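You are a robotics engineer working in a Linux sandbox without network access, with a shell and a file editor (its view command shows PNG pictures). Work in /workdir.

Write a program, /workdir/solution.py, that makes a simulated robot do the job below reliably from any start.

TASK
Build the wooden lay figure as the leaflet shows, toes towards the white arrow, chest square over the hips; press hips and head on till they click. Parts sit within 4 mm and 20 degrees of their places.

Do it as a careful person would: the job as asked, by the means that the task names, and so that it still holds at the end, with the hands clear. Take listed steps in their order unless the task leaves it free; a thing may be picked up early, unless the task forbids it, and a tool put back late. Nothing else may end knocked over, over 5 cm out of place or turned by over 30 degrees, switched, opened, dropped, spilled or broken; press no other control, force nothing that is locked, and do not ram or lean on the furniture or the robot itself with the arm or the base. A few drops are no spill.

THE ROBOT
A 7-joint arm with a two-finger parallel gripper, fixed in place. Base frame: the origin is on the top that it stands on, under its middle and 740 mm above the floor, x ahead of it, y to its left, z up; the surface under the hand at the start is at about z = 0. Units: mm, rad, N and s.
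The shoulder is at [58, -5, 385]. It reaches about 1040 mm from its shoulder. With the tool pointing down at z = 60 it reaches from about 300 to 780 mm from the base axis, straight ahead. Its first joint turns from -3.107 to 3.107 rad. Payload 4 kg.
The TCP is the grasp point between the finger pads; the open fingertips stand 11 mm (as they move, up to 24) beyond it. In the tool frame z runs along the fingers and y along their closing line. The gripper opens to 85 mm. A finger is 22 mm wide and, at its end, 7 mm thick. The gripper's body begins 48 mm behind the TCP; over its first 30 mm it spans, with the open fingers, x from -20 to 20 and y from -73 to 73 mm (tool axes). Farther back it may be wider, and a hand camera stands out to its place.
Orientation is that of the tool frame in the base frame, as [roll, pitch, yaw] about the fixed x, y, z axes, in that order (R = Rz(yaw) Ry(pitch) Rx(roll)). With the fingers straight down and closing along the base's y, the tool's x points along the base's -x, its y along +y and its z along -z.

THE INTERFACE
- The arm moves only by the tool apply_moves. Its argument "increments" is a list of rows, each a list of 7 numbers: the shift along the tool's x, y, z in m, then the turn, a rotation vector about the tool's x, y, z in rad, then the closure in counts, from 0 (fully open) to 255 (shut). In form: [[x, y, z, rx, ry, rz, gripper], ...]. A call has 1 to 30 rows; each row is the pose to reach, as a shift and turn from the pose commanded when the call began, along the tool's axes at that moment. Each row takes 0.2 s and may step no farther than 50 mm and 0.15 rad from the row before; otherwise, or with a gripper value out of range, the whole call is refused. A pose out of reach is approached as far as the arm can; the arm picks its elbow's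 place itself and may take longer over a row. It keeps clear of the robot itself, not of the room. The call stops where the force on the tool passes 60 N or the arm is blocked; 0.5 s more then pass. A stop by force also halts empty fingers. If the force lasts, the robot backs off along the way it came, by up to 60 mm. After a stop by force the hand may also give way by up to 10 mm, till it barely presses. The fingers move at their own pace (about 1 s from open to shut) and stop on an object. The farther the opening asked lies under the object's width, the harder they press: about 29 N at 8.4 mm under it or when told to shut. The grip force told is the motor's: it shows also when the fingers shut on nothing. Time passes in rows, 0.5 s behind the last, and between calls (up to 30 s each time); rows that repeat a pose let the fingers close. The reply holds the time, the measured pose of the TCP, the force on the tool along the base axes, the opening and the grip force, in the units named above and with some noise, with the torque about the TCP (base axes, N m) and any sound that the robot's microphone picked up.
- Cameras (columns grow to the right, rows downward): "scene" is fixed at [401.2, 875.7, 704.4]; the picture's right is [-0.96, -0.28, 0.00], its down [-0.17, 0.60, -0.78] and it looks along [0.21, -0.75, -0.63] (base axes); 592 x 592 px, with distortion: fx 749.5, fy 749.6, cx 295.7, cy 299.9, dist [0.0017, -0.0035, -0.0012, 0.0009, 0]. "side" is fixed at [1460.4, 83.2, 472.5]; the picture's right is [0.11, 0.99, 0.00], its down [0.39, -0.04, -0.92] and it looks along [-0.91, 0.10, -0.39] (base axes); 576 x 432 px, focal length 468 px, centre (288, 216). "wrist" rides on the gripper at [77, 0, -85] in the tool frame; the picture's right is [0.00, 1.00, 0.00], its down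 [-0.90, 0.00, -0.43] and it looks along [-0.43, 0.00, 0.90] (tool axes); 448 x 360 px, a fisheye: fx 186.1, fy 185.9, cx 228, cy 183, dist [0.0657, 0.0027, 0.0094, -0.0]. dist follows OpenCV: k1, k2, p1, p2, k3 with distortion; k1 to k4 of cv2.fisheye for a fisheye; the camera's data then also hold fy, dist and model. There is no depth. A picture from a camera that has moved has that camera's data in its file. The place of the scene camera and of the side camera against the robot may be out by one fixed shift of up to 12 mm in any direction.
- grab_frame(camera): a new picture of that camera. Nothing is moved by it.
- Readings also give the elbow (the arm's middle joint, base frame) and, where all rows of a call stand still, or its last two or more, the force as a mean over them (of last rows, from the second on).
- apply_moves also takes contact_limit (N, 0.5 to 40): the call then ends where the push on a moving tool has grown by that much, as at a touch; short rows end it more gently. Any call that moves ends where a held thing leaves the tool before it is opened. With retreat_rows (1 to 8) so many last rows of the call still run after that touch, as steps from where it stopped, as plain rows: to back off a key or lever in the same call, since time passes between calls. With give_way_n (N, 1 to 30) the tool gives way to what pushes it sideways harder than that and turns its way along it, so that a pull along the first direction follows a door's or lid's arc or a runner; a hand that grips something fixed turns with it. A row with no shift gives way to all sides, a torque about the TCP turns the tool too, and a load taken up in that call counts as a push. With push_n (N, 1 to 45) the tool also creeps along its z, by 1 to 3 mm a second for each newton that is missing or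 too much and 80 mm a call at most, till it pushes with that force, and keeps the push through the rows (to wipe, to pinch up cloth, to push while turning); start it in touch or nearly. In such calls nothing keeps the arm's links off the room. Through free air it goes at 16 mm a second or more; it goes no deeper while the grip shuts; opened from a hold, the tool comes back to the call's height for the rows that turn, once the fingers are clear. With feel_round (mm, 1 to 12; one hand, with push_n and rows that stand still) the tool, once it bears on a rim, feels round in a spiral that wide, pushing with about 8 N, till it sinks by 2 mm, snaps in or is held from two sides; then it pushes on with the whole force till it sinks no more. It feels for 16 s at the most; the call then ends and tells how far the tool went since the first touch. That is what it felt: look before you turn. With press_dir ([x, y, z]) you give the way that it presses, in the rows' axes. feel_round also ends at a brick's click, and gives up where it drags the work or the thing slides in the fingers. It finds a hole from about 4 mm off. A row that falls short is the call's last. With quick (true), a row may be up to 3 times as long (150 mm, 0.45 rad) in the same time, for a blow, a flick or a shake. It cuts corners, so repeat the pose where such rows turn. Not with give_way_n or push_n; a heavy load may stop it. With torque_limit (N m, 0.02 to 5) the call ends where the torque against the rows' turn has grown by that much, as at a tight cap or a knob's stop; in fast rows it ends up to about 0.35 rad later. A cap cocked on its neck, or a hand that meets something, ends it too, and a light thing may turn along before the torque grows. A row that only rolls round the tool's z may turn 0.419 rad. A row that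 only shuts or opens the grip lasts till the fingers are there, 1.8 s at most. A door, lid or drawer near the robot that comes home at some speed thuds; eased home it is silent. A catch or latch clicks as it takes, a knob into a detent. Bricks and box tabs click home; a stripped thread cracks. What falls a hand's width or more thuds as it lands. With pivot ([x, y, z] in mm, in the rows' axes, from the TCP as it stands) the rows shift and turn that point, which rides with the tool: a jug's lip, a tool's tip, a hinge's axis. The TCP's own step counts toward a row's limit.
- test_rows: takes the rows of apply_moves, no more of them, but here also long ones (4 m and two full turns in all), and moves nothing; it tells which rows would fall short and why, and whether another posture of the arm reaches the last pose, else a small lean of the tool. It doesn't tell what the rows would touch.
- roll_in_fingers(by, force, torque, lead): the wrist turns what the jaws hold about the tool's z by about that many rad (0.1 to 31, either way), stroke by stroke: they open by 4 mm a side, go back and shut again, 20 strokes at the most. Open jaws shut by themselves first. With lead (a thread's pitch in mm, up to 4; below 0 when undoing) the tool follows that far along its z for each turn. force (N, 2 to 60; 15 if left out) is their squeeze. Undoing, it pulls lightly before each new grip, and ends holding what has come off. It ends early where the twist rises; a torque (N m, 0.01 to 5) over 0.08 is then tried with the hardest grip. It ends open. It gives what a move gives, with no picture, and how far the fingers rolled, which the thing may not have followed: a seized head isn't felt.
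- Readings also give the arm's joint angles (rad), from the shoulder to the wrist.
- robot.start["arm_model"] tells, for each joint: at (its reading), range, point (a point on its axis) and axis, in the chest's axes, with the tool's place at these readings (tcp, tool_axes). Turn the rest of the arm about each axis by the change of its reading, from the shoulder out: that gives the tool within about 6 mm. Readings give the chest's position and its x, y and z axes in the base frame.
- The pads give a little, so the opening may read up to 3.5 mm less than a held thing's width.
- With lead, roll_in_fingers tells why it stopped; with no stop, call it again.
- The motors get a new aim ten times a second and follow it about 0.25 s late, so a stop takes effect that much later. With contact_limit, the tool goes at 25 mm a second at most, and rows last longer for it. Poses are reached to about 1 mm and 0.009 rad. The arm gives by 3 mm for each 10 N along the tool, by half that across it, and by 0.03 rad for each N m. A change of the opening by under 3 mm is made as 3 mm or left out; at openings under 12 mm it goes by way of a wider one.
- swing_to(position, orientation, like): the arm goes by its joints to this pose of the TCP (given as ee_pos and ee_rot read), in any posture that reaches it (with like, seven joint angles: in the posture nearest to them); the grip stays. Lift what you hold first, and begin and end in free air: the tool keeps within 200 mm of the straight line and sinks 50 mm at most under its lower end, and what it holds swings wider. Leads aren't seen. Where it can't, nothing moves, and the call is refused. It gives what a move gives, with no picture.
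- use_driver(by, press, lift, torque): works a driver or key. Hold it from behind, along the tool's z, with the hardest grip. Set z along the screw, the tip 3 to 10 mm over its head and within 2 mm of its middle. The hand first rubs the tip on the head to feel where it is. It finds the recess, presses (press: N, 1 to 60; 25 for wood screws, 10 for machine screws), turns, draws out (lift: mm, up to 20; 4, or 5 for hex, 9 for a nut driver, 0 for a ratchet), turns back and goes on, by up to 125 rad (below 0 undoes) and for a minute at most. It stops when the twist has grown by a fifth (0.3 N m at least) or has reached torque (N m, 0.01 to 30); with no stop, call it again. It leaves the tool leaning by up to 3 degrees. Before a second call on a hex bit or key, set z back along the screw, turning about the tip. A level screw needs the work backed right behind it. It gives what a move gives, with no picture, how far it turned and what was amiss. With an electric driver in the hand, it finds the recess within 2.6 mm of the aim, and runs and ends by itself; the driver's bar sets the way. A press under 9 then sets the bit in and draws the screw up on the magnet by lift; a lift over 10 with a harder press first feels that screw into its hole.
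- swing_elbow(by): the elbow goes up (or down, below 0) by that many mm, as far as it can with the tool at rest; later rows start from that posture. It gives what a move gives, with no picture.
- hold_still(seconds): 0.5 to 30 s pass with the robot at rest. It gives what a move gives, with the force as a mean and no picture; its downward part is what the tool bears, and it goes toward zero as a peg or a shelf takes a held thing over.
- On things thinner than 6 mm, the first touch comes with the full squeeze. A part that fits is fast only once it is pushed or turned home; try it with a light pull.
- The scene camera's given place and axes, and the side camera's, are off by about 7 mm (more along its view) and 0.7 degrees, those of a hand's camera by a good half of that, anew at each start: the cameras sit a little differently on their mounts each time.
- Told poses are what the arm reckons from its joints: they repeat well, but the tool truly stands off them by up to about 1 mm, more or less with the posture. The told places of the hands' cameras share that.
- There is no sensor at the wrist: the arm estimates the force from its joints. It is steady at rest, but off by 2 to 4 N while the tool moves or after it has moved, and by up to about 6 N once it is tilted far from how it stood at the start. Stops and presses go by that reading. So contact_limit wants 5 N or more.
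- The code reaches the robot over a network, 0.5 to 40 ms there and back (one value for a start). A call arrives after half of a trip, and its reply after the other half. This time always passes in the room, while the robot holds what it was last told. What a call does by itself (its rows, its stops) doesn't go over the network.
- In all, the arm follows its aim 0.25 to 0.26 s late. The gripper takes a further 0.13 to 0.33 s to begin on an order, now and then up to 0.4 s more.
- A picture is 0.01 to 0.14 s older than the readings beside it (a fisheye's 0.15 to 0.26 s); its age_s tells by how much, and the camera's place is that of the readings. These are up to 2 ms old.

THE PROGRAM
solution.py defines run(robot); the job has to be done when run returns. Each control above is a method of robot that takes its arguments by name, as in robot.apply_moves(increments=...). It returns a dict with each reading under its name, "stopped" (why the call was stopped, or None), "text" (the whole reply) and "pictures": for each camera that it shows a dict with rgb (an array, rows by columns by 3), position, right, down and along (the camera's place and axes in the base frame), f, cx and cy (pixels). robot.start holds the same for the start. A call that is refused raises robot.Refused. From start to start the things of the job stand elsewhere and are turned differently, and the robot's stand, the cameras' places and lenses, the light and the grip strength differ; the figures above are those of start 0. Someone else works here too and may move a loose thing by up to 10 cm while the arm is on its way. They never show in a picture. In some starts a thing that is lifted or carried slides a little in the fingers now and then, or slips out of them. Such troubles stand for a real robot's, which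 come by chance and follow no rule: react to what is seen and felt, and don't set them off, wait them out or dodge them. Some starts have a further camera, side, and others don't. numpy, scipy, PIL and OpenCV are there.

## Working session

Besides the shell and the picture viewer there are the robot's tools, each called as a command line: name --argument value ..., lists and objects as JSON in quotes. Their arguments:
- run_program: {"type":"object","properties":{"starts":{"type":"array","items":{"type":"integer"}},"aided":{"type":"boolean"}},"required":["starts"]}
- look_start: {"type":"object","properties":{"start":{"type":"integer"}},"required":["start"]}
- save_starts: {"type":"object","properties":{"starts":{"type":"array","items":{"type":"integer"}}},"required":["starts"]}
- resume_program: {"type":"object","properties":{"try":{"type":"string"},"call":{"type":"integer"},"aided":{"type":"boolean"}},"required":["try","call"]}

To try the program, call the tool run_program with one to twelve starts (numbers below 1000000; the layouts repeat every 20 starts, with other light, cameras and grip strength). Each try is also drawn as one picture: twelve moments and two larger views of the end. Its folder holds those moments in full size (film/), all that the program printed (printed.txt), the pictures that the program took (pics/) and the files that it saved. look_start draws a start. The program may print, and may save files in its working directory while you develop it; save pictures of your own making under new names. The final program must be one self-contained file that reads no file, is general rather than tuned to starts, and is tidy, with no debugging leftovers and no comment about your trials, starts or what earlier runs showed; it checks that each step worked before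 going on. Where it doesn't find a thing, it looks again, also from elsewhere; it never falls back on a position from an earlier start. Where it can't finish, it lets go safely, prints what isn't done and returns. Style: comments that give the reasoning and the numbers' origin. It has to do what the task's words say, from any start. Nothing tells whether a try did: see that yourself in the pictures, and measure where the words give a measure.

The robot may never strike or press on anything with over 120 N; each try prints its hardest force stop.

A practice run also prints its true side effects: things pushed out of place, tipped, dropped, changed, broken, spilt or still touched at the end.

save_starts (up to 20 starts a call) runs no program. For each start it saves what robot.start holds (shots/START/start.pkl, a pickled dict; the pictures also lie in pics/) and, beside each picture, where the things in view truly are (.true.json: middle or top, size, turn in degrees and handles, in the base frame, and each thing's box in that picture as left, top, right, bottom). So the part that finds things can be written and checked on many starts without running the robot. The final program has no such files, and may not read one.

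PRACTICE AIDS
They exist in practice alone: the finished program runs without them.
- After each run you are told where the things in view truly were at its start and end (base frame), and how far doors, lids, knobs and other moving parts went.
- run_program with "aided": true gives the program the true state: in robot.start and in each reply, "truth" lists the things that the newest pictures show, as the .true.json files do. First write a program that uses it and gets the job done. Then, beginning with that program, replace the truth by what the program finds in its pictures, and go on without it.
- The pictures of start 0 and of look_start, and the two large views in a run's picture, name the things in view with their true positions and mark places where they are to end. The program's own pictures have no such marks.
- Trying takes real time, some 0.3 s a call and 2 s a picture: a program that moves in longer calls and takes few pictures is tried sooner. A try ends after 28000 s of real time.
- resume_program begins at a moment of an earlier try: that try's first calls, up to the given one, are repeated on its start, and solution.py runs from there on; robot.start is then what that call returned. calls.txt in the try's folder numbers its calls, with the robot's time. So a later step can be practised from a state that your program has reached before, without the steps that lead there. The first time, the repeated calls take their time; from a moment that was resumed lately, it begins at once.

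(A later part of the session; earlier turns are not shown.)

```bash
cd /workdir; sed -n 330,640p src/m_job.py
```

```text
                    plan = self.planner(part, [Place(spots, drop=drop)], without).direct(part.pose, skew=skew)
                    if plan:
                        return plan
        return None

    def make_room(self, part, skew):
        """A plan that takes away the loose part which covers this one, or is most in the hand's way to it."""
        crowd = [other for other in self.watch.loose
                 if other is not part and np.linalg.norm(other.middle - part.middle) < 200]
        then = crowd and self.bring_out(part, skew, crowd)
        if not then:
            return None
        hand = part.pose @ then.pick.reach, swept(then.pick.opening)
        other = min(self.cover(part) or crowd, key=lambda other: self.room.gap(*hand, other.cloud(), 100))
        return next(filter(None, (self.bring_out(other, skew) for skew in SKEWS)), None)

    # ---- Taking ----

    def go(self, posture):
        """Swing the arm to a posture by a clear way."""
        self.driver.get_clear()
        route = self.driver.route(posture)
        if route is None:
            raise Trouble("there is no clear way for the arm")
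        self.driver.swing(route)

    def bring(self, kind):
        """Move one part: into its seat, or to where it can be taken for that."""
        plan = self.choose(kind)
        note("PLAN", plan.part.kind, type(plan.put.place).__name__, desc(plan))
        self.approach(plan)
        self.take(plan)
        self.deliver(plan.put)

    def approach(self, plan):
        """Come to BACK_OFF behind the grasp, and see from there just where the part is."""
        driver, watch, part, before = self.driver, self.watch, plan.part, plan.part.pose
        seat = next((seat for seat in self.figure.filled if seat.part is part), None)
        driver.get_clear()
        driver.grip(plan.pick.opening)
        if not seat:
            # Someone may have moved things, so the hand looks before it goes down among them.
            back = part.pose @ plan.pick.reach @ shift(-BACK_OFF * Z)
            above = driver.track(plan.pick.posture, [shift(Z * height) @ back for height in (40, 80)])
            route = above is not None and driver.route(above[-1])
            if route:
                driver.swing(route)
                watch.roll_call([driver.look()])
        if watch.to_search:
            raise Trouble("something has been moved")
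        self.go(plan.pick.posture)
        views = watch.stereo([part])
        if seat:
            watch.follow_figure(views)
            if seat.carrier == "chest":
                watch.examine(self.seat_of("chest"), views)
            watch.examine(seat, views)
        else:
            best_fit(part, views, [body for body in watch.bodies if body is not part])
            note("take", part.kind, len(views), part.match, *gap6(before, part.pose))
            self.room.note(part)
            if part.match < 0.6:
                watch.lose(part)
            watch.roll_call(views)
        if (watch.to_search or pose_gap(part.kind, before, part.pose) > 8
                or not self.planner(part, [plan.put.place]).holds_good(plan)):
            tidy(part)
            raise Trouble(f"the {part.kind} does not lie as was thought")

    def seat_of(self, kind):
        return next(seat for seat in self.figure.seats if seat.kind == kind)

    def take(self, plan):
        """Grasp the part and lift it."""
        driver, part, pick = self.driver, plan.part, plan.pick
        tool = part.pose @ pick.reach
        back = tool @ shift(-BACK_OFF * Z)
        driver.glide(back)
        driver.glide(tool, contact_limit=8)
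        note(" at", driver.reading["stopped"], *gap6(tool, driver.tool))
        self.first_hold = inv(driver.tool) @ tool @ inv(pick.grasp)
        arrived = np.linalg.norm(driver.tool[:3, 3] - tool[:3, 3]) < 3
        if arrived:
            driver.grip(pick.width - SQUEEZE)
            driver.rest()
        note(" width", driver.width, pick.width, driver.reading["gripper_force"], *gap6(tool, driver.tool))
        if not arrived or abs(driver.width - pick.width) > 4:
            driver.grip(pick.opening)
            driver.glide(back)
            raise Trouble(f"the fingers did not get hold of the {part.kind}")
        self.held, self.grip_width, self.fumbles = part, driver.width, 0
        driver.load = Body(part.kind, self.first_hold)
        if plan.lift:
            self.watch.remove(part)
            driver.nudge(Z * plan.lift, step=10, contact_limit=15)
            self.check_hold(driver.look())

    def check_grip(self):
        """Empty fingers shut to the opening that was asked, and hardly press."""
        driver, part = self.driver, self.held
        part.pose = driver.tool @ self.in_hand
        if driver.width < self.grip_width - 5 and driver.reading["gripper_force"] < 5:
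            self.held = driver.load = None
            self.watch.lose(part)
            raise Trouble(f"the {part.kind} slipped out of the fingers")

    def check_hold(self, view):
        """See how the part sits in the fingers now.

        One picture tells distance and lean badly, so the pose at the grasp stays the starting
        point, till the picture plainly shows that the part has slid.
        """
        self.check_grip()
        seen, now = view.carried[0], self.in_hand
        seen.pose = view.tool @ self.first_hold
        match = fit([seen], [view], (), (4, 3, 2, 2), (1.0, 0.025))[0]
        if match > 0.6 and seen.seen > 20:
            now = inv(view.tool) @ seen.pose
        if match < 0.8:
            seen.pose = view.tool @ self.first_hold
            slid = fit([seen], [view], (), (10, 7, 5, 3, 2, 2), (3.0, 0.1))[0]
            if slid > max(0.7, match + 0.15) and seen.seen > 20:
                now, match = inv(view.tool) @ seen.pose, slid
                self.first_hold = now = nearest_alike(seen.kind, now, self.in_hand)
        now = nearest_alike(seen.kind, now, self.in_hand)
        note(" hold", match, seen.seen, apply(now, mouth(seen.kind)) - apply(self.in_hand, mouth(seen.kind)),
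             np.degrees(rotvec(now @ inv(self.in_hand))), self.driver.width)
        self.driver.load.pose, seen.pose = now, view.tool @ now

    # ---- Setting down ----

    def put_down(self):
        """Find a place for the held part as it now sits in the fingers: its seat if that can be, else the board."""
        part = self.held
        self.check_hold(self.driver.look())
        self.fumbles += 1
        due = next((seat.kind for seat in self.figure.seats if not seat.part), None)
        vacant = self.figure.vacant(due) if due == part.kind and self.fumbles < 3 else []
        put = vacant and self.planner(part, vacant).put(inv(self.in_hand), self.grip_width)
        # At worst it is set down just as it is held, and falls over.
        for rests in ([rest @ spin for rest in safe_rests(part.kind) for spin in spins(part.kind)],
                      [grounded(part.kind, part.pose)]):
            spots = [] if put else parking(self.room, part, rests)
            if len(spots):
                put = self.planner(part, [Place(spots, drop=12)]).put(inv(self.in_hand), self.grip_width)
        if not put:
            raise Trouble(f"there is no place for the {part.kind}")
        note("PUT", part.kind, type(put.place).__name__, put.cost)
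        self.deliver(put)

    def put_down_here(self):
        """The last resort: lower the held part till it touches, and let go."""
        driver = self.driver
        lowest = apply(driver.tool @ self.in_hand, self.held.shape.hull)[:, 2].min()
        driver.nudge(-Z * lowest, step=15, contact_limit=6)
        self.let_go()

    def deliver(self, put):
        self.go(put.posture)
        if isinstance(put.place, Seat):
            self.insert(put.place, put)
        else:
            self.park(put.place.poses[put.index], put.drop)

    def park(self, pose, drop):
        """Set the held part down on the board."""
        driver, part = self.driver, self.held
        view = driver.look()
        self.check_hold(view)
        self.watch.roll_call([view])
        driver.glide(shift(Z * drop) @ pose @ inv(self.in_hand), contact_limit=5)
        note(" parked", driver.reading["stopped"], *gap6(pose @ inv(self.in_hand), driver.tool))
        self.let_go()
        part.pose = pose
        self.watch.add(tidy(part))

    def insert(self, seat, put):
        """Bring the hovering part into its seat."""
        driver, watch, views = self.driver, self.watch, []

        def aim(new):
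            views.extend(new)
            self.check_hold(views[-1])
            watch.follow_figure(views)
            if seat.carrier == "chest":
                watch.examine(self.seat_of("chest"), views)
            return seat.poses[put.index] @ inv(self.in_hand)

        tool = aim(watch.stereo(self.figure.bodies))
        # A last look from just over the way in sees the part and the figure with the same errors.
        if driver.glide(shift(Z * (seat.depth + 10)) @ tool, contact_limit=8):
            driver.glide(shift(Z * seat.hover) @ tool)
            raise Trouble(f"the {seat.kind} met something on its way down")
        tool = aim([driver.look()])
        driver.clicked = False
        self.lower(seat, self.feel_in(seat, tool), put.drop)

    def feel_in(self, seat, tool):
        """Start the held part on its rod or in its hole; gives the tool's pose for the seat as it was felt.

        Where the part bears on the rim, it is lifted and tried at the next likeliest spot: sliding
        it there would drag the loose stand along.
        """
        driver, hunch, rims = self.driver, Hunch(seat.kind == "hips"), []
        across = axes(tool[:3, 1], Z)[:3, :2]
        # A catch begins 3.5 mm down the way in. Other parts have to go in by more than they could give in the fingers.
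        needed = 3.5 if seat.clicks else 6.5

        def sunk():
            return tool[2, 3] + seat.depth - driver.tool[2, 3]

        def descend():
            driver.glide(shift(Z * (seat.depth - needed - 1.5)) @ tried, step=1.0, contact_limit=5)
            self.check_grip()

        for _ in range(24 if seat.kind == "hips" else 14):
            x, y, twist = hunch.likeliest()
            tried = shift(across @ [x, y]) @ turn(Z * twist / LEG_X, seat.pose[:3, 3]) @ tool
            driver.glide(shift(Z * (seat.depth + 3)) @ tried, step=15)
            descend()
            note(" probe", np.array([x, y, twist]), driver.reading["stopped"] is not None, driver.tool[:3, 3] - tool[:3, 3] - Z * seat.depth, driver.reading["force"])
            # The arm misses its aim by up to 1 mm, so what counts is where the part really came down.
            hunch.rule_out([*([x, y] + (driver.tool - tried)[:3, 3] @ across), twist])
            rim = min(np.median(rims), 0.2) if len(rims) > 1 else 0.2
            rims.append(sunk())
            if rim + 0.8 < sunk() < needed:
                # Well below the rim it is in the chamfer, or at the catch, and a firmer push may do it.
                driver.push_down(10 if seat.clicks else 7, 4.5 - min(sunk(), 2.5))
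                if seat.clicks and 2.5 < sunk() < needed:
                    driver.push_down(16)
                elif not seat.clicks and sunk() > rims[-1] + 1.5:
                    descend()
                    if sunk() < needed:
                        break  # it gave way in the fingers
            if driver.clicked or sunk() > needed:
                return shift((driver.tool - tried)[:3, 3] * [1, 1, 0]) @ tried
            driver.nudge(Z * (sunk() + 3.5))
        self.back_out(seat, tool)
        raise Trouble(f"the {seat.kind} did not find its way in")

    def back_out(self, seat, tool):
        """Lift the held part off its seat. It is to be parked next, since a new grasp gives a new look at it."""
        self.watch.remove(self.held)
        self.driver.nudge(Z * (tool[2, 3] + seat.hover - self.driver.tool[2, 3]), step=10, contact_limit=15)
        self.fumbles += 2

    def lower(self, seat, tool, drop):
        """Bring the part down to its seat, press it home if it is one that clicks, let go and look at it."""
        driver, watch, part = self.driver, self.watch, self.held
        if seat.clicks:
            if not driver.clicked:
                driver.push_down(24)  # the pads begin to slide at about 28 N
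            note(" pressed", driver.clicked, driver.tool[:3, 3] - tool[:3, 3], driver.reading["force"])
            # Without a click it may as well be beside its rod, and would fall if it were let go.
            if not driver.clicked:
                self.back_out(seat, tool)
                raise Trouble(f"the {seat.kind} did not click")
            seat.clicked = True
        elif driver.tool[2, 3] > tool[2, 3] + drop + 2:
            driver.glide(shift(Z * (drop + 0.5)) @ tool, step=5, contact_limit=10)
            note(" down", driver.reading["stopped"], driver.tool[:3, 3] - tool[:3, 3], driver.reading["force"], extra(driver.reading))
        high = 0 if seat.clicked else driver.tool[2, 3] - tool[2, 3]
        self.let_go()
        seat.aside, seat.high, seat.turned = np.zeros(2), 0.0, 0.0
        watch.seat(part, seat)
        watch.to_review = True
        views = watch.stereo([part])
        watch.follow_figure(views)
        best = watch.examine(seat, views, high)
        note(" seated", seat.kind, len(views), best.match, best.seen)
        # Where these pictures leave a doubt, and whenever the figure is complete, it is looked at from all sides.
        watch.to_review = best.match < 0.7 or best.seen < 30 or all(seat.part for seat in self.figure.seats)
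        self.unrest = 0.0

    def let_go(self):
        """Open the fingers a little, and back off along them."""
        driver = self.driver
        driver.grip(self.grip_width + LET_GO)
        self.held = driver.load = None
        driver.glide(driver.aim @ driver.drift @ shift(-BACK_OFF * Z), step=10)

    def mend(self, seat):
        """Take a seated part again, turn it right and push it down."""
        driver, part = self.driver, seat.part
        seat.mended += 1
        note("MEND", seat.kind, seat.high, np.degrees(seat.turned), seat.clicked)
        plan = self.planner(part, [Place([seat.sitting(0, 0)])]).direct(part.pose, 0, patience=THOROUGH)
        if not plan:
            raise Trouble(f"there is no way to take the {seat.kind} again")
        note("PLAN", desc(plan))
        self.approach(plan)
        if not seat.sits_well():
            self.take(plan)
            tool = seat.sitting(0, 0) @ inv(self.in_hand)
            driver.glide(shift(Z * (driver.tool[2, 3] - tool[2, 3])) @ tool)
            driver.clicked = False
            self.lower(seat, tool, 0)


def cheapest(plans):
    return min((plan for plan in plans if plan), key=lambda plan: plan.cost, default=None)


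def run(robot):
    job = Job(robot)
    job.work()
    job.finish()
```

```bash
cd /workdir; cat src/e_view.py; cat src/a_head.py
```

```text
# --------------------------------------------------------------------------
# Pictures, and fitting shapes to them
# --------------------------------------------------------------------------

# The wrist camera's place in the tool frame by the robot's description; good enough for choosing views.
MOUNT = axes([-0.9026, 0, -0.4304], [-0.4304, 0, 0.9026], [76.85, 0, -84.66])


class Mounting:
    """How a camera sits; all its pictures share this."""

    def __init__(self):
        self.error = np.eye(4)  # its true place against the told one
        self.place, self.count = MOUNT, 0  # for the wrist camera, the told place in the tool frame

    def tell(self, place):
        """Take in a reading of the told place. It may be some mm from MOUNT; the mean evens out the readings' noise."""
        self.count += 1
        self.place = between(self.place, place, 1 / self.count)


def told_place(picture):
    told = np.column_stack([picture[name] for name in ("right", "down", "along")])
    return frame(Rotation.from_matrix(told).as_matrix(), picture["position"])


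class View:
    """One picture. For the wrist camera, width is the hand's opening, since the hand shows in it."""

    def __init__(self, picture, mounting, width=None):
        self.rgb, self.mounting, self.width = np.ascontiguousarray(picture["rgb"]), mounting, width
        self.told = told_place(picture)
        self.tool = self.told @ inv(mounting.place)
        self.focal = np.array([picture["f"], picture.get("fy", picture["f"])], float)
        self.centre = np.array([picture["cx"], picture["cy"]], float)
        self.fisheye = picture.get("model") == "fisheye"
        self.lens = np.array(picture.get("dist", np.zeros(5)), float)
        self.field = None
        self.carried = []  # the part in the hand, where it was for this picture
        lab = cv2.cvtColor(self.rgb.astype(np.float32) / 255, cv2.COLOR_RGB2Lab)
        # Shading changes lightness more than colour, so colour counts double.
        self.lab = cv2.GaussianBlur(lab, (0, 0), 0.6) * np.float32([1, 2, 2])

    @property
    def pose(self):
        return self.told @ self.mounting.error

    @property
    def eye(self):
        return self.pose[:3, 3]

    def moved(self, tool):
        """The wrist camera as it would look with the tool at another pose; the picture stays the old one."""
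        other = copy.copy(self)
        other.tool, other.told = tool, tool @ self.mounting.place
        return other

    def pixels(self, local):
        """Where points given in the camera's frame show in the picture."""
        k, flat = self.lens, np.linalg.norm(local[..., :2], axis=-1, keepdims=True) + 1e-9
        if self.fisheye:
            t = np.arctan2(flat, local[..., 2:])
            xy = local[..., :2] / flat * t * (1 + t ** 2 * (k[0] + t ** 2 * (k[1] + t ** 2 * (k[2] + t ** 2 * k[3]))))
        else:
            xy = local[..., :2] / np.maximum(local[..., 2:], 1e-3)
            r2 = np.minimum(np.sum(xy ** 2, -1, keepdims=True), 1)
            xy = xy * (1 + r2 * (k[0] + r2 * k[1]) + 2 * (xy @ k[[3, 2]])[..., None]) + r2 * k[[3, 2]]
        return xy * self.focal + self.centre

    def project(self, points):
        return self.pixels(apply(inv(self.pose), points))

    def shows(self, points, border=3):
        """Whether the points lie in the picture and are not behind the hand."""
        uv = self.project(points)
        seen = ((uv > border) & (uv < np.array(self.rgb.shape[1::-1]) - 1 - border)).all(-1)
        if self.fisheye:
            seen &= np.linalg.norm(uv - self.centre, axis=-1) < 0.48 * self.rgb.shape[1] - border
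        if self.width is not None:
            seen[seen] = ~behind_hand(apply(inv(self.tool), self.eye), apply(inv(self.tool), points[seen]), self.width)
        return seen

    def open_field(self):
        """A mask of the pixels that show the room, not the lens's rim or the hand."""
        if self.field is None:
            self.field = np.ones(self.rgb.shape[:2], np.uint8)
            if self.fisheye:
                self.field[:] = 0
                cv2.circle(self.field, tuple(map(int, self.centre)), int(0.48 * self.rgb.shape[1]), 1, -1)
            if self.width is not None:
                for low, high in sight_boxes(self.width):
                    uv = self.project(apply(self.tool, box_points(low - 4, high + 4, 15)))
                    cv2.fillConvexPoly(self.field, cv2.convexHull(uv.astype(np.int32)), 0)
            self.field = self.field > 0
        return self.field

    def sample(self, image, uv):
        """The image's values at a two-dimensional array of pixel places."""
        uv = uv.astype(np.float32)
        return cv2.remap(image, uv[..., 0], uv[..., 1], cv2.INTER_LINEAR, borderMode=cv2.BORDER_REPLICATE)

    def find_edges(self, uv, normals, reach):
        """For each line through uv along its normal: how far off the best edge lies (px), and its strength."""
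        offsets = np.arange(-reach - 1, reach + 1.1, 0.5)
        lines = uv[:, None] + offsets[:, None] * normals[:, None]
        aside = 0.7 * normals[:, None, ::-1] * [1, -1]
        colour = (self.sample(self.lab, lines + aside) + self.sample(self.lab, lines - aside)) / 2
        slope, offsets = np.linalg.norm(colour[:, 2:] - colour[:, :-2], axis=2), offsets[1:-1]
        peak = (slope[:, 1:-1] >= slope[:, :-2]) & (slope[:, 1:-1] > slope[:, 2:])
        worth = peak * np.sqrt(slope[:, 1:-1]) * np.exp(-(offsets[1:-1] / reach) ** 2)
        rows, best = np.arange(len(uv)), worth.argmax(1) + 1
        before, top, after = (slope[rows, best + i] for i in (-1, 0, 1))
        fine = np.clip(0.5 * (before - after) / np.minimum(before - 2 * top + after, -1e-6), -1, 1)
        return offsets[best] + 0.5 * fine, top * (worth.max(1) > 0)

    def find_hole(self, uv, radius, reach):
        """The middle of the dark spot of about this radius (px) within reach of uv, or None."""
        half = int(reach + 3 * radius + 3)
        middle = np.round(uv)
        around = grid(*[np.arange(-half, half + 1)] * 2)[:, ::-1].reshape(2 * half + 1, -1, 2)
        red = self.sample(self.rgb[..., 0], middle + around).astype(np.float32)
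        size = 2 * int(1.5 * radius + 1.5) + 1
        filled = cv2.morphologyEx(red, cv2.MORPH_CLOSE, cv2.getStructuringElement(cv2.MORPH_ELLIPSE, (size, size)))
        dark = (filled - red) / (filled + 10)
        score = cv2.GaussianBlur(dark, (0, 0), radius / 2) * (np.linalg.norm(around, axis=2) < reach + 1)
        best = np.unravel_index(score.argmax(), score.shape)
        if score[best] < 0.28:
            return None
        weight = np.maximum(dark - 0.3 * dark[best], 0) * (np.linalg.norm(around - around[best], axis=2) < radius + 2.5)
        return middle + np.tensordot(weight, around, 2) / weight.sum()


def behind_hand(eye, points, width):
    """Whether the fingers or the palm lie between eye and the points (all in the tool frame)."""
    boxes = sight_boxes(width) + [[-1.0], [1.0]]
    rays = points - eye
    rays = np.where(np.abs(rays) < 1e-6, 1e-6, rays)
    ends = (boxes - eye)[None] / rays[:, None, None]
    enter, leave = ends.min(2).max(2), ends.max(2).min(2)
    return ((enter < leave) & (enter < 1) & (leave > 0)).any(1)


class Body:
    """A shape at a pose."""

    def __init__(self, kind, pose):
        self.kind, self.shape, self.pose = kind, SHAPES[kind], pose
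        self.seen = 0  # how many points of its outline the last fit's pictures showed
        self.match = 0.0  # the share of those that had an edge, where that is kept

    @property
    def middle(self):
        return apply(self.pose, self.shape.middle)

    def cloud(self):
        return apply(self.pose, self.shape.points)

    def overlaps(self, other):
        """Whether a good part of this body lies in or on the other, as no two real things can."""
        if np.linalg.norm(self.middle - other.middle) > self.shape.radius + other.shape.radius:
            return False
        points = apply(inv(other.pose) @ self.pose, self.shape.points[::5])
        return np.mean(other.shape.inside(points) | (other.shape.tree.query(points)[0] < 2)) > 0.3

    def hides(self, eye, points, colours=""):
        back = inv(self.pose)
        return self.shape.hides(apply(back, eye), apply(back, points), colours)

    def outline(self, view, others=()):
        """The visible outline in a picture, a point to every 2 px: points, outward normals, and each point's colour."""
        points, normals, colours = self.shape.outline(apply(inv(self.pose), view.eye), 2 / view.focal[0])
        points, normals = apply(self.pose, points), normals @ self.pose[:3, :3].T
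        seen = view.shows(points)
        for other in [*others, *view.carried]:
            if other is not self:
                seen[seen] = ~other.hides(view.eye, points[seen] + normals[seen], colours[seen])
        return points[seen], normals[seen], colours[seen]

    def measure(self, view, others, reach):
        """Compare the body with a picture.

        Gives rows of (point, direction in the picture, miss along it in px, weight, px by which it
        shifts if the body swells by 1 mm), and how much of the outline has an edge within a pixel.
        """
        points, normals, colours = self.outline(view, others)
        if len(points) < 8:
            return np.zeros((0, 8)), (0, 0)
        uv = view.project(points)
        swell = (view.project(points + 0.1 * normals) - uv) / 0.1
        across = unit(swell)
        miss, strength = view.find_edges(uv, across, reach)
        # Neighbouring points err alike (shading, a slightly wrong shape), so each counts for little.
        weight = np.clip((strength - 1.5) / 6, 0, 1) * np.where(colours == "steel", 0.6, 1.0)
        rows = [np.column_stack([points, across, miss, weight, np.linalg.norm(swell, axis=1)])]
        wood = colours != "steel"
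        tally = np.sum((np.abs(miss) < 1) * np.clip((strength - 1) / 3, 0, 1) * wood), wood.sum()
        for mouth, outward in self.shape.holes:
            mouth, outward = apply(self.pose, [mouth]), self.pose[:3, :3] @ outward
            radius = BORE * view.focal[0] / np.linalg.norm(view.eye - mouth)
            rim = mouth + outward + 4 * np.vstack([self.pose[:3, :2].T, -self.pose[:3, :2].T])
            if (radius < 1.4 or angle(outward, view.eye - mouth[0]) > 1.05 or not view.shows(rim).all()
                    or any(other.hides(view.eye, rim).any() for other in [self, *others, *view.carried])):
                continue
            spot = view.find_hole(view.project(mouth[0]), radius, reach)
            if spot is not None:
                # A hole's middle is free of the shading that shifts edges, so it counts like 30 of them.
                off = spot - view.project(mouth[0])
                rows.append(np.column_stack([mouth[[0, 0]], np.eye(2), off, [30, 30], [0, 0]]))
        return np.vstack(rows), tally


class Group:
    """Bodies that are fitted as one rigid thing."""

    def __init__(self, bodies):
        self.bodies, self.shape = bodies, bodies[0].shape

    @property
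    def pose(self):
        return self.bodies[0].pose

    @pose.setter
    def pose(self, pose):
        move = pose @ inv(self.pose)
        for body in self.bodies:
            body.pose = move @ body.pose

    @property
    def middle(self):
        return self.bodies[0].middle

    def measure(self, view, others, reach):
        rows, tallies = zip(*[body.measure(view, others, reach) for body in self.bodies])
        return np.vstack(rows), np.sum(tallies, 0)


def pixel_slopes(view, rows):
    """How the measured direction of each row changes as its point moves (px per mm, base axes)."""
    uv = view.project(rows[:, :3])
    return np.column_stack([np.sum((view.project(rows[:, :3] + 0.05 * e) - uv) * rows[:, 3:5], 1) / 0.05
                            for e in np.eye(3)])


def fit(bodies, views, others=(), reaches=(6, 4, 3, 2, 2), doubt=(10, 0.3), hold=None, mounting=None):
    """Move the bodies till their outlines and holes agree with the pictures.

    doubt (mm, rad) is how far off the present poses may be. hold(body) may give further rows
    (slopes against the body's shift and turn, and the miss), such as that it rests on the table.
    With a mounting, that camera's error is fitted too. Gives each body's share of matched outline.
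    """
    first = [body.pose for body in bodies]
    size = 7 * len(bodies) + 6
    for reach in reaches:
        slopes, misses, weights, tallies = [np.zeros((0, size))], [[]], [[]], np.zeros((len(bodies), 2))
        for i, body in enumerate(bodies):
            for view in views:
                rows, tally = body.measure(view, others, reach)
                tallies[i] += tally
                g = pixel_slopes(view, rows)
                J = np.zeros((len(rows), size))
                J[:, 7 * i:7 * i + 7] = np.hstack([g, np.cross(rows[:, :3] - body.middle, g), rows[:, 7:]])
                if view.mounting is mounting:
                    R = view.pose[:3, :3]
                    J[:, -6:] = -np.hstack([g @ R, np.cross(rows[:, :3] - view.eye, g) @ R])
                slopes.append(J), misses.append(rows[:, 5]), weights.append(rows[:, 6])
        J, miss, weight = map(np.concatenate, (slopes, misses, weights))
        A, b = np.zeros((size, size)), np.zeros(size)
        for i, body in enumerate(bodies):
            own = slice(7 * i, 7 * i + 6)
            back = np.concatenate([apply(first[i], body.shape.middle) - body.middle, rotvec(first[i] @ inv(body.pose))])
            rows = np.column_stack([np.eye(6), back]) / np.repeat(doubt, 3)[:, None]
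            if hold:
                rows = np.vstack([rows, hold(body)])
            A[own, own], b[own] = rows[:, :6].T @ rows[:, :6], rows[:, :6].T @ rows[:, 6]
            # Blur and shading make outlines look 0.3 mm too wide or narrow, which must not pass for distance.
            A[own.stop, own.stop] = 0.3 ** -2
        A[-6:, -6:] = np.diag(np.repeat([5.0, 0.01], 3) ** -2)
        step = np.zeros(size)
        for scale in np.geomspace(reach, max(0.5, reach / 5), 6):
            w = weight / (1 + ((miss - J @ step) / scale) ** 2) ** 2
            step = np.linalg.solve(A + J.T @ (J * w[:, None]), b + J.T @ (miss * w))
        for body, move in zip(bodies, step[:-6].reshape(-1, 7)):
            body.pose = shift(move[:3]) @ turn(move[3:6], body.middle) @ body.pose
        if mounting:
            mounting.error = mounting.error @ shift(step[-6:-3]) @ turn(step[-3:])
    for body, tally in zip(bodies, tallies):
        body.seen = tally[1]
    return tallies[:, 0] / np.maximum(tallies[:, 1], 1)


"""Builds the wooden lay figure on its stand, in the order of the leaflet.

1. The wrist camera looks the table over. Measured shapes of the board, the stand and the ten parts
   are fitted to the edges in its pictures, which also shows how the camera sits on its mount.
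2. For each part a grasp is searched that has room both on the table and at the part's seat. Where
   there is none, the part is first set down in the open and taken anew.
3. Over the seat, the held part and the figure are measured together. The rod or hole is then felt
   for with a light touch, and hips and head are pressed on till a click is heard.
4. Each part is looked at once it sits, and the whole figure at the end. What has been moved or has
   slipped is searched for again; what sits turned or too high is taken again and set right.

Units are mm, rad and N, in the robot's base frame unless another is named.
"""

import copy
import functools
import itertools
import re
from dataclasses import dataclass

import cv2
import numpy as np
from numpy.linalg import inv
from scipy import ndimage
from scipy.spatial import ConvexHull, cKDTree
from scipy.spatial.transform import Rotation

X, Y, Z = np.eye(3)


# --------------------------------------------------------------------------
# Geometry; a pose is a 4 x 4 matrix
# --------------------------------------------------------------------------

def unit(v):
    v = np.asarray(v, float)
    return v / np.maximum(np.linalg.norm(v, axis=-1, keepdims=True), 1e-12)


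def frame(rotation=None, position=(0, 0, 0)):
    T = np.eye(4)
    if rotation is not None:
        T[:3, :3] = rotation
    T[:3, 3] = position
    return T


def shift(v):
    return frame(None, v)


def turn(vector, about=(0, 0, 0)):
    """The turn by a rotation vector about a point."""
    R = cv2.Rodrigues(np.asarray(vector, float))[0]
    return frame(R, np.asarray(about, float) - R @ about)


def axes(y, z, position=(0, 0, 0)):
    """The frame with this z axis whose y axis comes nearest to y."""
    z = unit(z)
    x = unit(np.cross(y, z))
    return frame(np.column_stack([x, np.cross(z, x), z]), position)


def apply(T, points):
    return np.asarray(points, float) @ T[:3, :3].T + T[:3, 3]


def rotvec(T):
    return Rotation.from_matrix(T[..., :3, :3]).as_rotvec()


def roll_pitch_yaw(T):
    """A pose's orientation as the robot takes it. The roll is found last, so a pitch of 90 degrees does no harm."""
    yaw, pitch = np.arctan2(T[1, 0], T[0, 0]), np.arctan2(-T[2, 0], np.hypot(T[0, 0], T[1, 0]))
    rest = turn(-pitch * Y) @ turn(-yaw * Z) @ T
    return [float(np.arctan2(rest[2, 1], rest[1, 1])), float(pitch), float(yaw)]


def angle(a, b):
    return np.arccos(np.clip(np.sum(unit(a) * unit(b), axis=-1), -1, 1))


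def heading(yaw):
    return np.array([np.cos(yaw), np.sin(yaw), 0.0])


def between(A, B, share):
    """The pose that lies this share of the straight way from A to B."""
    D = inv(A) @ B
    return A @ shift(share * D[:3, 3]) @ turn(share * rotvec(D))


def grid(*ranges):
    """All combinations of the ranges' values, one to a row."""
    return np.stack(np.meshgrid(*ranges, indexing="ij"), -1).reshape(-1, len(ranges)).astype(float)


def span(low, high, step):
    """Even steps of at most this size, both ends included."""
    return np.linspace(low, high, max(2, int(np.ceil((high - low) / step)) + 1))


def box_points(low, high, step):
    """Points on the faces of an upright box."""
    points = grid(*[span(a, b, step) for a, b in zip(low, high)])
    return points[(np.isclose(points, low) | np.isclose(points, high)).any(1)]


def thin(points, step):
    """One of the points from each cube of this size."""
    return points[np.unique(np.round(points / step) @ [1, 4096, 4096 ** 2], return_index=True)[1]]


class Trouble(Exception):
    """A step did not work out; the message says which."""
```

```bash
cd /workdir; cat src/g_drive.py; cat src/f_room.py
```

```text
# --------------------------------------------------------------------------
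# Moving
# --------------------------------------------------------------------------

def closure_for(width):
    """The closure in counts that gives this opening: 0 is 85 mm, 255 is shut."""
    return int(np.clip(round((85.1 - width) / 0.332), 0, 255))


class Driver:
    """Moves the arm clear of what the room holds, works the fingers and takes pictures."""

    CLEAR = 10.0  # mm kept round the hand and its load on the way between places

    def __init__(self, robot):
        self.robot, self.reading = robot, robot.start
        self.kin = Kinematics(robot.start)
        self.room = Room(self.kin)
        self.mountings = {camera: Mounting() for camera in ("wrist", "scene")}
        self.closure, self.clicked, self.random = 0, False, np.random.default_rng(0)
        self.load = None  # the held part, with its pose in the tool frame
        self.view = None  # the wrist camera's last picture
        self.aim, self.drift = self.told, np.eye(4)

    @property
    def joints(self):
        return np.array(self.reading["joint angles"], float)

    @property
    def width(self):
        return float(self.reading["gripper_width"])

    @property
    def told(self):
        return frame(Rotation.from_euler("xyz", self.reading["ee_rot"]).as_matrix(), self.reading["ee_pos"])

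    @property
    def tool(self):
        """The tool's pose. The camera's told place is the finer reading, so the last picture trims it."""
        return self.told @ self.drift

    def clearance(self, poses, points, enough=20.0, too_close=-np.inf):
        """Least distance (up to enough) of the hand and its load at these poses from the points and the table."""
        solids = [(poses, hand_boxes(self.width))]
        if self.load:
            solids.append((poses @ self.load.pose, self.load.shape.boxes))
        for solid in solids:
            enough = min(enough, self.room.floor_gap(*solid))
            if enough > too_close:
                enough = self.room.gap(*solid, points, enough, too_close)
        return enough

    def call(self, control, **arguments):
        """Work one of the robot's controls; keep the readings, and whether a click was heard."""
        self.reading = control(**arguments)
        self.clicked |= bool(re.search(r"^heard:.*(click|snap)", self.reading["text"], re.MULTILINE))

    def rest(self):
        self.call(self.robot.hold_still, seconds=0.5)

    def look(self, camera="wrist"):
        """A picture, after a rest that is longer than a picture's age."""
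        self.rest()
        picture = self.robot.grab_frame(camera=camera)["pictures"][camera]
        if camera != "wrist":
            return View(picture, self.mountings[camera])
        self.mountings[camera].tell(inv(self.told) @ told_place(picture))
        self.view = View(picture, self.mountings[camera], self.width)
        self.drift = inv(self.told) @ self.view.tool
        if self.load:
            self.view.carried = [Body(self.load.kind, self.view.tool @ self.load.pose)]
        return self.view

    def grip(self, width):
        self.closure = closure_for(width)
        self.move(np.zeros((1, 6)))

    def move(self, rows, **options):
        """Run rows of (shift in mm, turn); tells whether something stopped them."""
        increments = [[*map(float, row[:3] / 1000), *map(float, row[3:]), self.closure] for row in rows]
        self.call(self.robot.apply_moves, increments=increments, **options)
        stopped = self.reading["stopped"] is not None
        self.aim = self.aim @ frame(turn(rows[-1][3:])[:3, :3], rows[-1][:3])
        # Rows count from the commanded pose, which the arm follows in steps of 1 mm and 0.009 rad.
        # Keeping track of it saves adding that error twice; after a stop it is no longer known.
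        miss = inv(self.aim) @ self.told
        if stopped or "push_n" in options or np.linalg.norm(miss[:3, 3]) > 2.5 or np.linalg.norm(rotvec(miss)) > 0.025:
            self.aim = self.told
        return stopped

    def glide(self, goal, step=30.0, **options):
        """A straight move with rows of at most step mm; tells whether something stopped it."""
        way = inv(self.aim @ self.drift) @ goal
        way = np.concatenate([way[:3, 3], rotvec(way)])
        # A row may turn by 0.15 rad at most, and a call may have 30 rows.
        count = int(np.clip(np.ceil(max(np.linalg.norm(way[:3]) / step, np.linalg.norm(way[3:]) / 0.12)), 1, 30))
        return self.move(np.outer(np.arange(1, count + 1) / count, way), **options)

    def nudge(self, offset, **options):
        """A straight move by this offset (base axes) from where the tool is aimed."""
        return self.glide(shift(offset) @ self.aim @ self.drift, **options)

    def push_down(self, most, far=6.5):
        """Press with a growing force till a click is heard, the force is most or the tool sank far; then ease off.

        The arm gives twice as much along the tool as across it, so a leaning tool has to aim
        that much more along itself, or it would shove the loose stand aside.
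        """
        start, idle = self.told, self.reading["force"][2]
        way = np.append(unit(-start[2, :3] * [1, 1, 2]), np.zeros(3))
        sent = sunk = 0.0
        while not self.clicked and self.reading["force"][2] - idle < most and sunk < far and sent < 16:
            self.move([way])
            sent, sunk = sent + 1, (inv(start) @ self.told)[:3, 3] @ way[:3]
            note("  push", sent, sunk, self.reading["force"][2] - idle, self.clicked)
        self.move([-(sent - sunk + 0.3) * way])
        self.aim = self.told

    def get_clear(self):
        """Rise gently till the hand is clear of everything, as a route needs it to be."""
        for _ in range(6):
            if self.clearance(self.tool, self.room.points()) > 3 or self.nudge(20 * Z, contact_limit=10):
                return

    def can_glide(self, ways, points, margin):
        """Whether the straight moves (from, to) are clear, and the arm can follow the first."""
        poses = np.array([between(*way, share) for way in ways for share in (0.2, 0.4, 0.7, 1)])
        if self.clearance(poses, points, margin + 1, margin) <= margin:
            return False
        postures = self.track(self.joints, poses[[1, 3]])
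        return postures is not None and self.room.arm_gap(postures, points) > 8

    def track(self, q, poses):
        """The postures that follow the poses from q on, or None where the arm can't."""
        postures = []
        for goal in poses:
            found, arrived = self.kin.solve(goal, q)
            if not arrived[0] or np.abs(found[0] - q).max() > 1.0:
                return None
            q = found[0]
            postures.append(q)
        return np.array(postures)

    def free(self, a, b, points, margin):
        """Whether the swing from posture a to b is clear."""
        ends = self.kin.forward([a, (a + b) / 2, b])[0]
        way = np.linalg.norm(np.diff(ends[:, :3, 3], axis=0), axis=1).sum()
        q = np.linspace(a, b, int(max(way / 12, np.abs(a - b).max() / 0.08)) + 2)
        return (self.room.arm_gap(q, points) > margin
                and self.clearance(self.kin.forward(q)[0], points, margin + 1, margin) > margin)

    def route(self, goal):
        """Postures to swing through to reach the posture goal: straight, or over what is in the way."""
        points, ends = self.room.points(), np.array([self.joints, goal])
        poses = self.kin.forward(ends)[0]
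        # An end that is itself close to something sets the margin for the leg that touches it.
        margins = [min(self.CLEAR, 0.7 * self.clearance(T, points)) for T in poses]
        if margins[1] < 1.0:
            return None
        if min(margins) > 0.6 * self.CLEAR and self.free(*ends, points, min(margins)):
            return [goal]
        for height in sorted({*(poses[:, 2, 3].max() + 40, poses[:, 2, 3].min() + 60), 200, 290, 380, 470}):
            legs = [self.climb(q, T, height, points, margin) for q, T, margin in zip(ends, poses, margins)]
            if all(legs) and self.free(legs[0][-1], legs[1][-1], points, min(self.CLEAR, 1.4 * max(margins))):
                return legs[0][1:] + legs[1][::-1]
        return None

    def climb(self, q, T, height, points, margin):
        """A clear way from posture q up to a TCP height: straight up, slanting, or first out from under something."""
        rise = height - T[2, 3]
        if rise < 5:
            return [q]
        inward = -unit(T[:3, 3] * [1, 1, 0])
        ways = [[way / way[2] * rise] for way in (Z, Z + 0.6 * inward, Z - 0.5 * T[:3, 2], Z - 0.6 * inward)]
        asides = [far * heading(k * np.pi / 4) for far in (30, 70) for k in range(8)]
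        ways += [[aside, aside + rise * Z] for aside in asides]
        for way in ways:
            leg = [q]
            for a, b in zip([0 * Z] + way, way):
                end = self.track(leg[-1], [shift(a + (b - a) * s) @ T for s in (0.33, 0.67, 1)])
                if end is None or not self.free(leg[-1], end[-1], points, margin):
                    break
                leg.append(end[-1])
            else:
                return leg
        return None

    def swing(self, route):
        """Swing through the postures, in steps that keep well within a swing's limits (200 mm aside, 50 down)."""
        for goal in route:
            begin = self.joints
            if np.abs(goal - begin).max() < 0.004:
                continue
            for count in range(int(np.ceil(np.abs(goal - begin).max() / 1.3)), 30):
                q = np.linspace(begin, goal, 2 * count + 1)
                spots = self.kin.forward(q)[0][:, :3, 3]
                bow = spots[1::2] - (spots[:-1:2] + spots[2::2]) / 2
                if np.linalg.norm(bow, axis=1).max() < 100 and bow[:, 2].min() > -30:
                    break
            for posture in q[2::2]:
                self.swing_to(posture)

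    def swing_to(self, posture):
        """One swing; where the robot refuses it, the same way in halves."""
        T = self.kin.forward(posture)[0][0]
        try:
            self.call(self.robot.swing_to, position=T[:3, 3].tolist(), orientation=roll_pitch_yaw(T),
                      like=posture.tolist())
        except self.robot.Refused as refusal:
            if np.abs(posture - self.joints).max() < 0.15:
                self.kin.refused.append(posture)
                raise Trouble(f"the robot refused a swing ({refusal})") from None
            self.swing_to((self.joints + posture) / 2)
            self.swing_to(posture)
        self.aim = T
        if self.reading["stopped"] or np.linalg.norm(self.tool[:3, 3] - T[:3, 3]) > 10:
            self.aim = self.told
            raise Trouble(f"a swing ended early ({self.reading['stopped']})")

    def effort(self, q):
        """What speaks against postures: the way there, and their strain."""
        return 0.3 * np.abs(q - self.joints) @ [1.5, 1.5, 0.7, 1, 0.6, 0.8, 0.4] + self.kin.strain(q)

    def go_to_any(self, choices, tries=12):
        """Swing to the best of the (cost, tool pose) choices that is clear and in reach; tells if one was."""
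        self.get_clear()
        points, found = self.room.points(), []
        for cost, T in sorted(choices, key=lambda choice: choice[0]):
            if len(found) >= tries or (found and cost > min(found)[0]):
                break
            if self.clearance(T, points, 20, self.CLEAR) > 1.5 * self.CLEAR:
                q = self.kin.postures(T)
                if len(q):
                    efforts = self.effort(q)
                    found.append((cost + efforts.min(), q[efforts.argmin()].tolist()))
        for _, q in sorted(found):
            route = self.route(np.array(q))
            if route:
                self.swing(route)
                return True
        return False


# --------------------------------------------------------------------------
# Keeping clear of things
# --------------------------------------------------------------------------

CUBE = grid([0, 1], [0, 1], [0, 1])


class Room:
    """What stands on the table, as clouds of points, and how far the robot is from it."""

    def __init__(self, kinematics):
        self.kin = kinematics
        # The robot's own mounting plate and mast.
        self.clouds = {"robot": np.vstack([box_points([-105, -175, 0], [115, 210, 105], 20),
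                                           box_points([-95, 135, 105], [-45, 185, 900], 25)])}
        self.board = self.stand = None

    def ground(self, points, rim=0.0):
        """Height of the table, the board or the stand's disc under the points; rim widens the board."""
        points = np.asarray(points, float)
        if self.board is None:
            return np.full(points.shape[:-1], BOARD_TOP)
        local = apply(inv(self.board.pose), points)[..., :2]
        height = np.where((np.abs(local) < BOARD_HALF + rim).all(-1), BOARD_TOP, 0.0)
        on_disc = np.linalg.norm(points[..., :2] - self.stand.pose[:2, 3], axis=-1) < DISC_RADIUS
        return np.where(on_disc, DISC_TOP, height)

    def points(self, skip=()):
        return np.vstack([cloud for name, cloud in self.clouds.items() if name not in skip])

    def note(self, *bodies):
        for body in bodies:
            self.clouds[body] = body.cloud()

    @staticmethod
    def around(points, spots):
        """The points that a hand working at one of the spots could meet; far ones are thinned out."""
        distance = cKDTree(spots).query(points)[0]
        return np.vstack([points[distance < 70], thin(points[(distance >= 70) & (distance < 290)], 5.0)])

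    @staticmethod
    def gap(poses, boxes, points, enough=20.0, too_close=-np.inf):
        """Least distance (up to enough) of boxes that ride with the poses from the points."""
        least = enough
        low, high = boxes[:, 0].min(0) - enough, boxes[:, 1].max(0) + enough
        for T in np.reshape(poses, (-1, 4, 4)):
            local = (points - T[:3, 3]) @ T[:3, :3]
            local = local[((local > low) & (local < high)).all(1)]
            if len(local):
                least = min(least, box_gap(local, boxes).min())
            if least < too_close:
                break
        return least

    def floor_gaps(self, poses, boxes):
        """For each pose, the least height of the boxes' corners over the board or the table."""
        corners = (boxes[:, None, 0] + CUBE * (boxes[:, None, 1] - boxes[:, None, 0])).reshape(-1, 3)
        poses = np.reshape(poses, (-1, 4, 4))
        corners = corners @ poses[:, :3, :3].transpose(0, 2, 1) + poses[:, None, :3, 3]
        return (corners[..., 2] - self.ground(corners, 1.0)).min(1)

    def floor_gap(self, poses, boxes):
        return self.floor_gaps(poses, boxes).min()

    def arm_gap(self, q, points):
        """Least distance of the links from the points and the table; they are 100 mm thick, and 82 at the hand."""
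        T, joints, _ = self.kin.forward(q)
        chain = np.concatenate([joints[:, [1, 3, 5]], (T[:, :3, 3] - 175 * T[:, :3, 2])[:, None]], 1)
        steps = [(i, s) for i in range(3) for s in np.linspace(0, 1, 8)]
        spots = np.array([chain[:, i] + s * (chain[:, i + 1] - chain[:, i]) for i, s in steps])
        gaps = spots[..., 2] - BOARD_TOP
        tall = points[points[:, 2] > spots[..., 2].min() - 100]
        if len(tall):
            gaps = np.minimum(gaps, cKDTree(tall).query(spots)[0])
        return (gaps.min(1) - [50 - 9 * s * (i == 2) for i, s in steps]).min()
```

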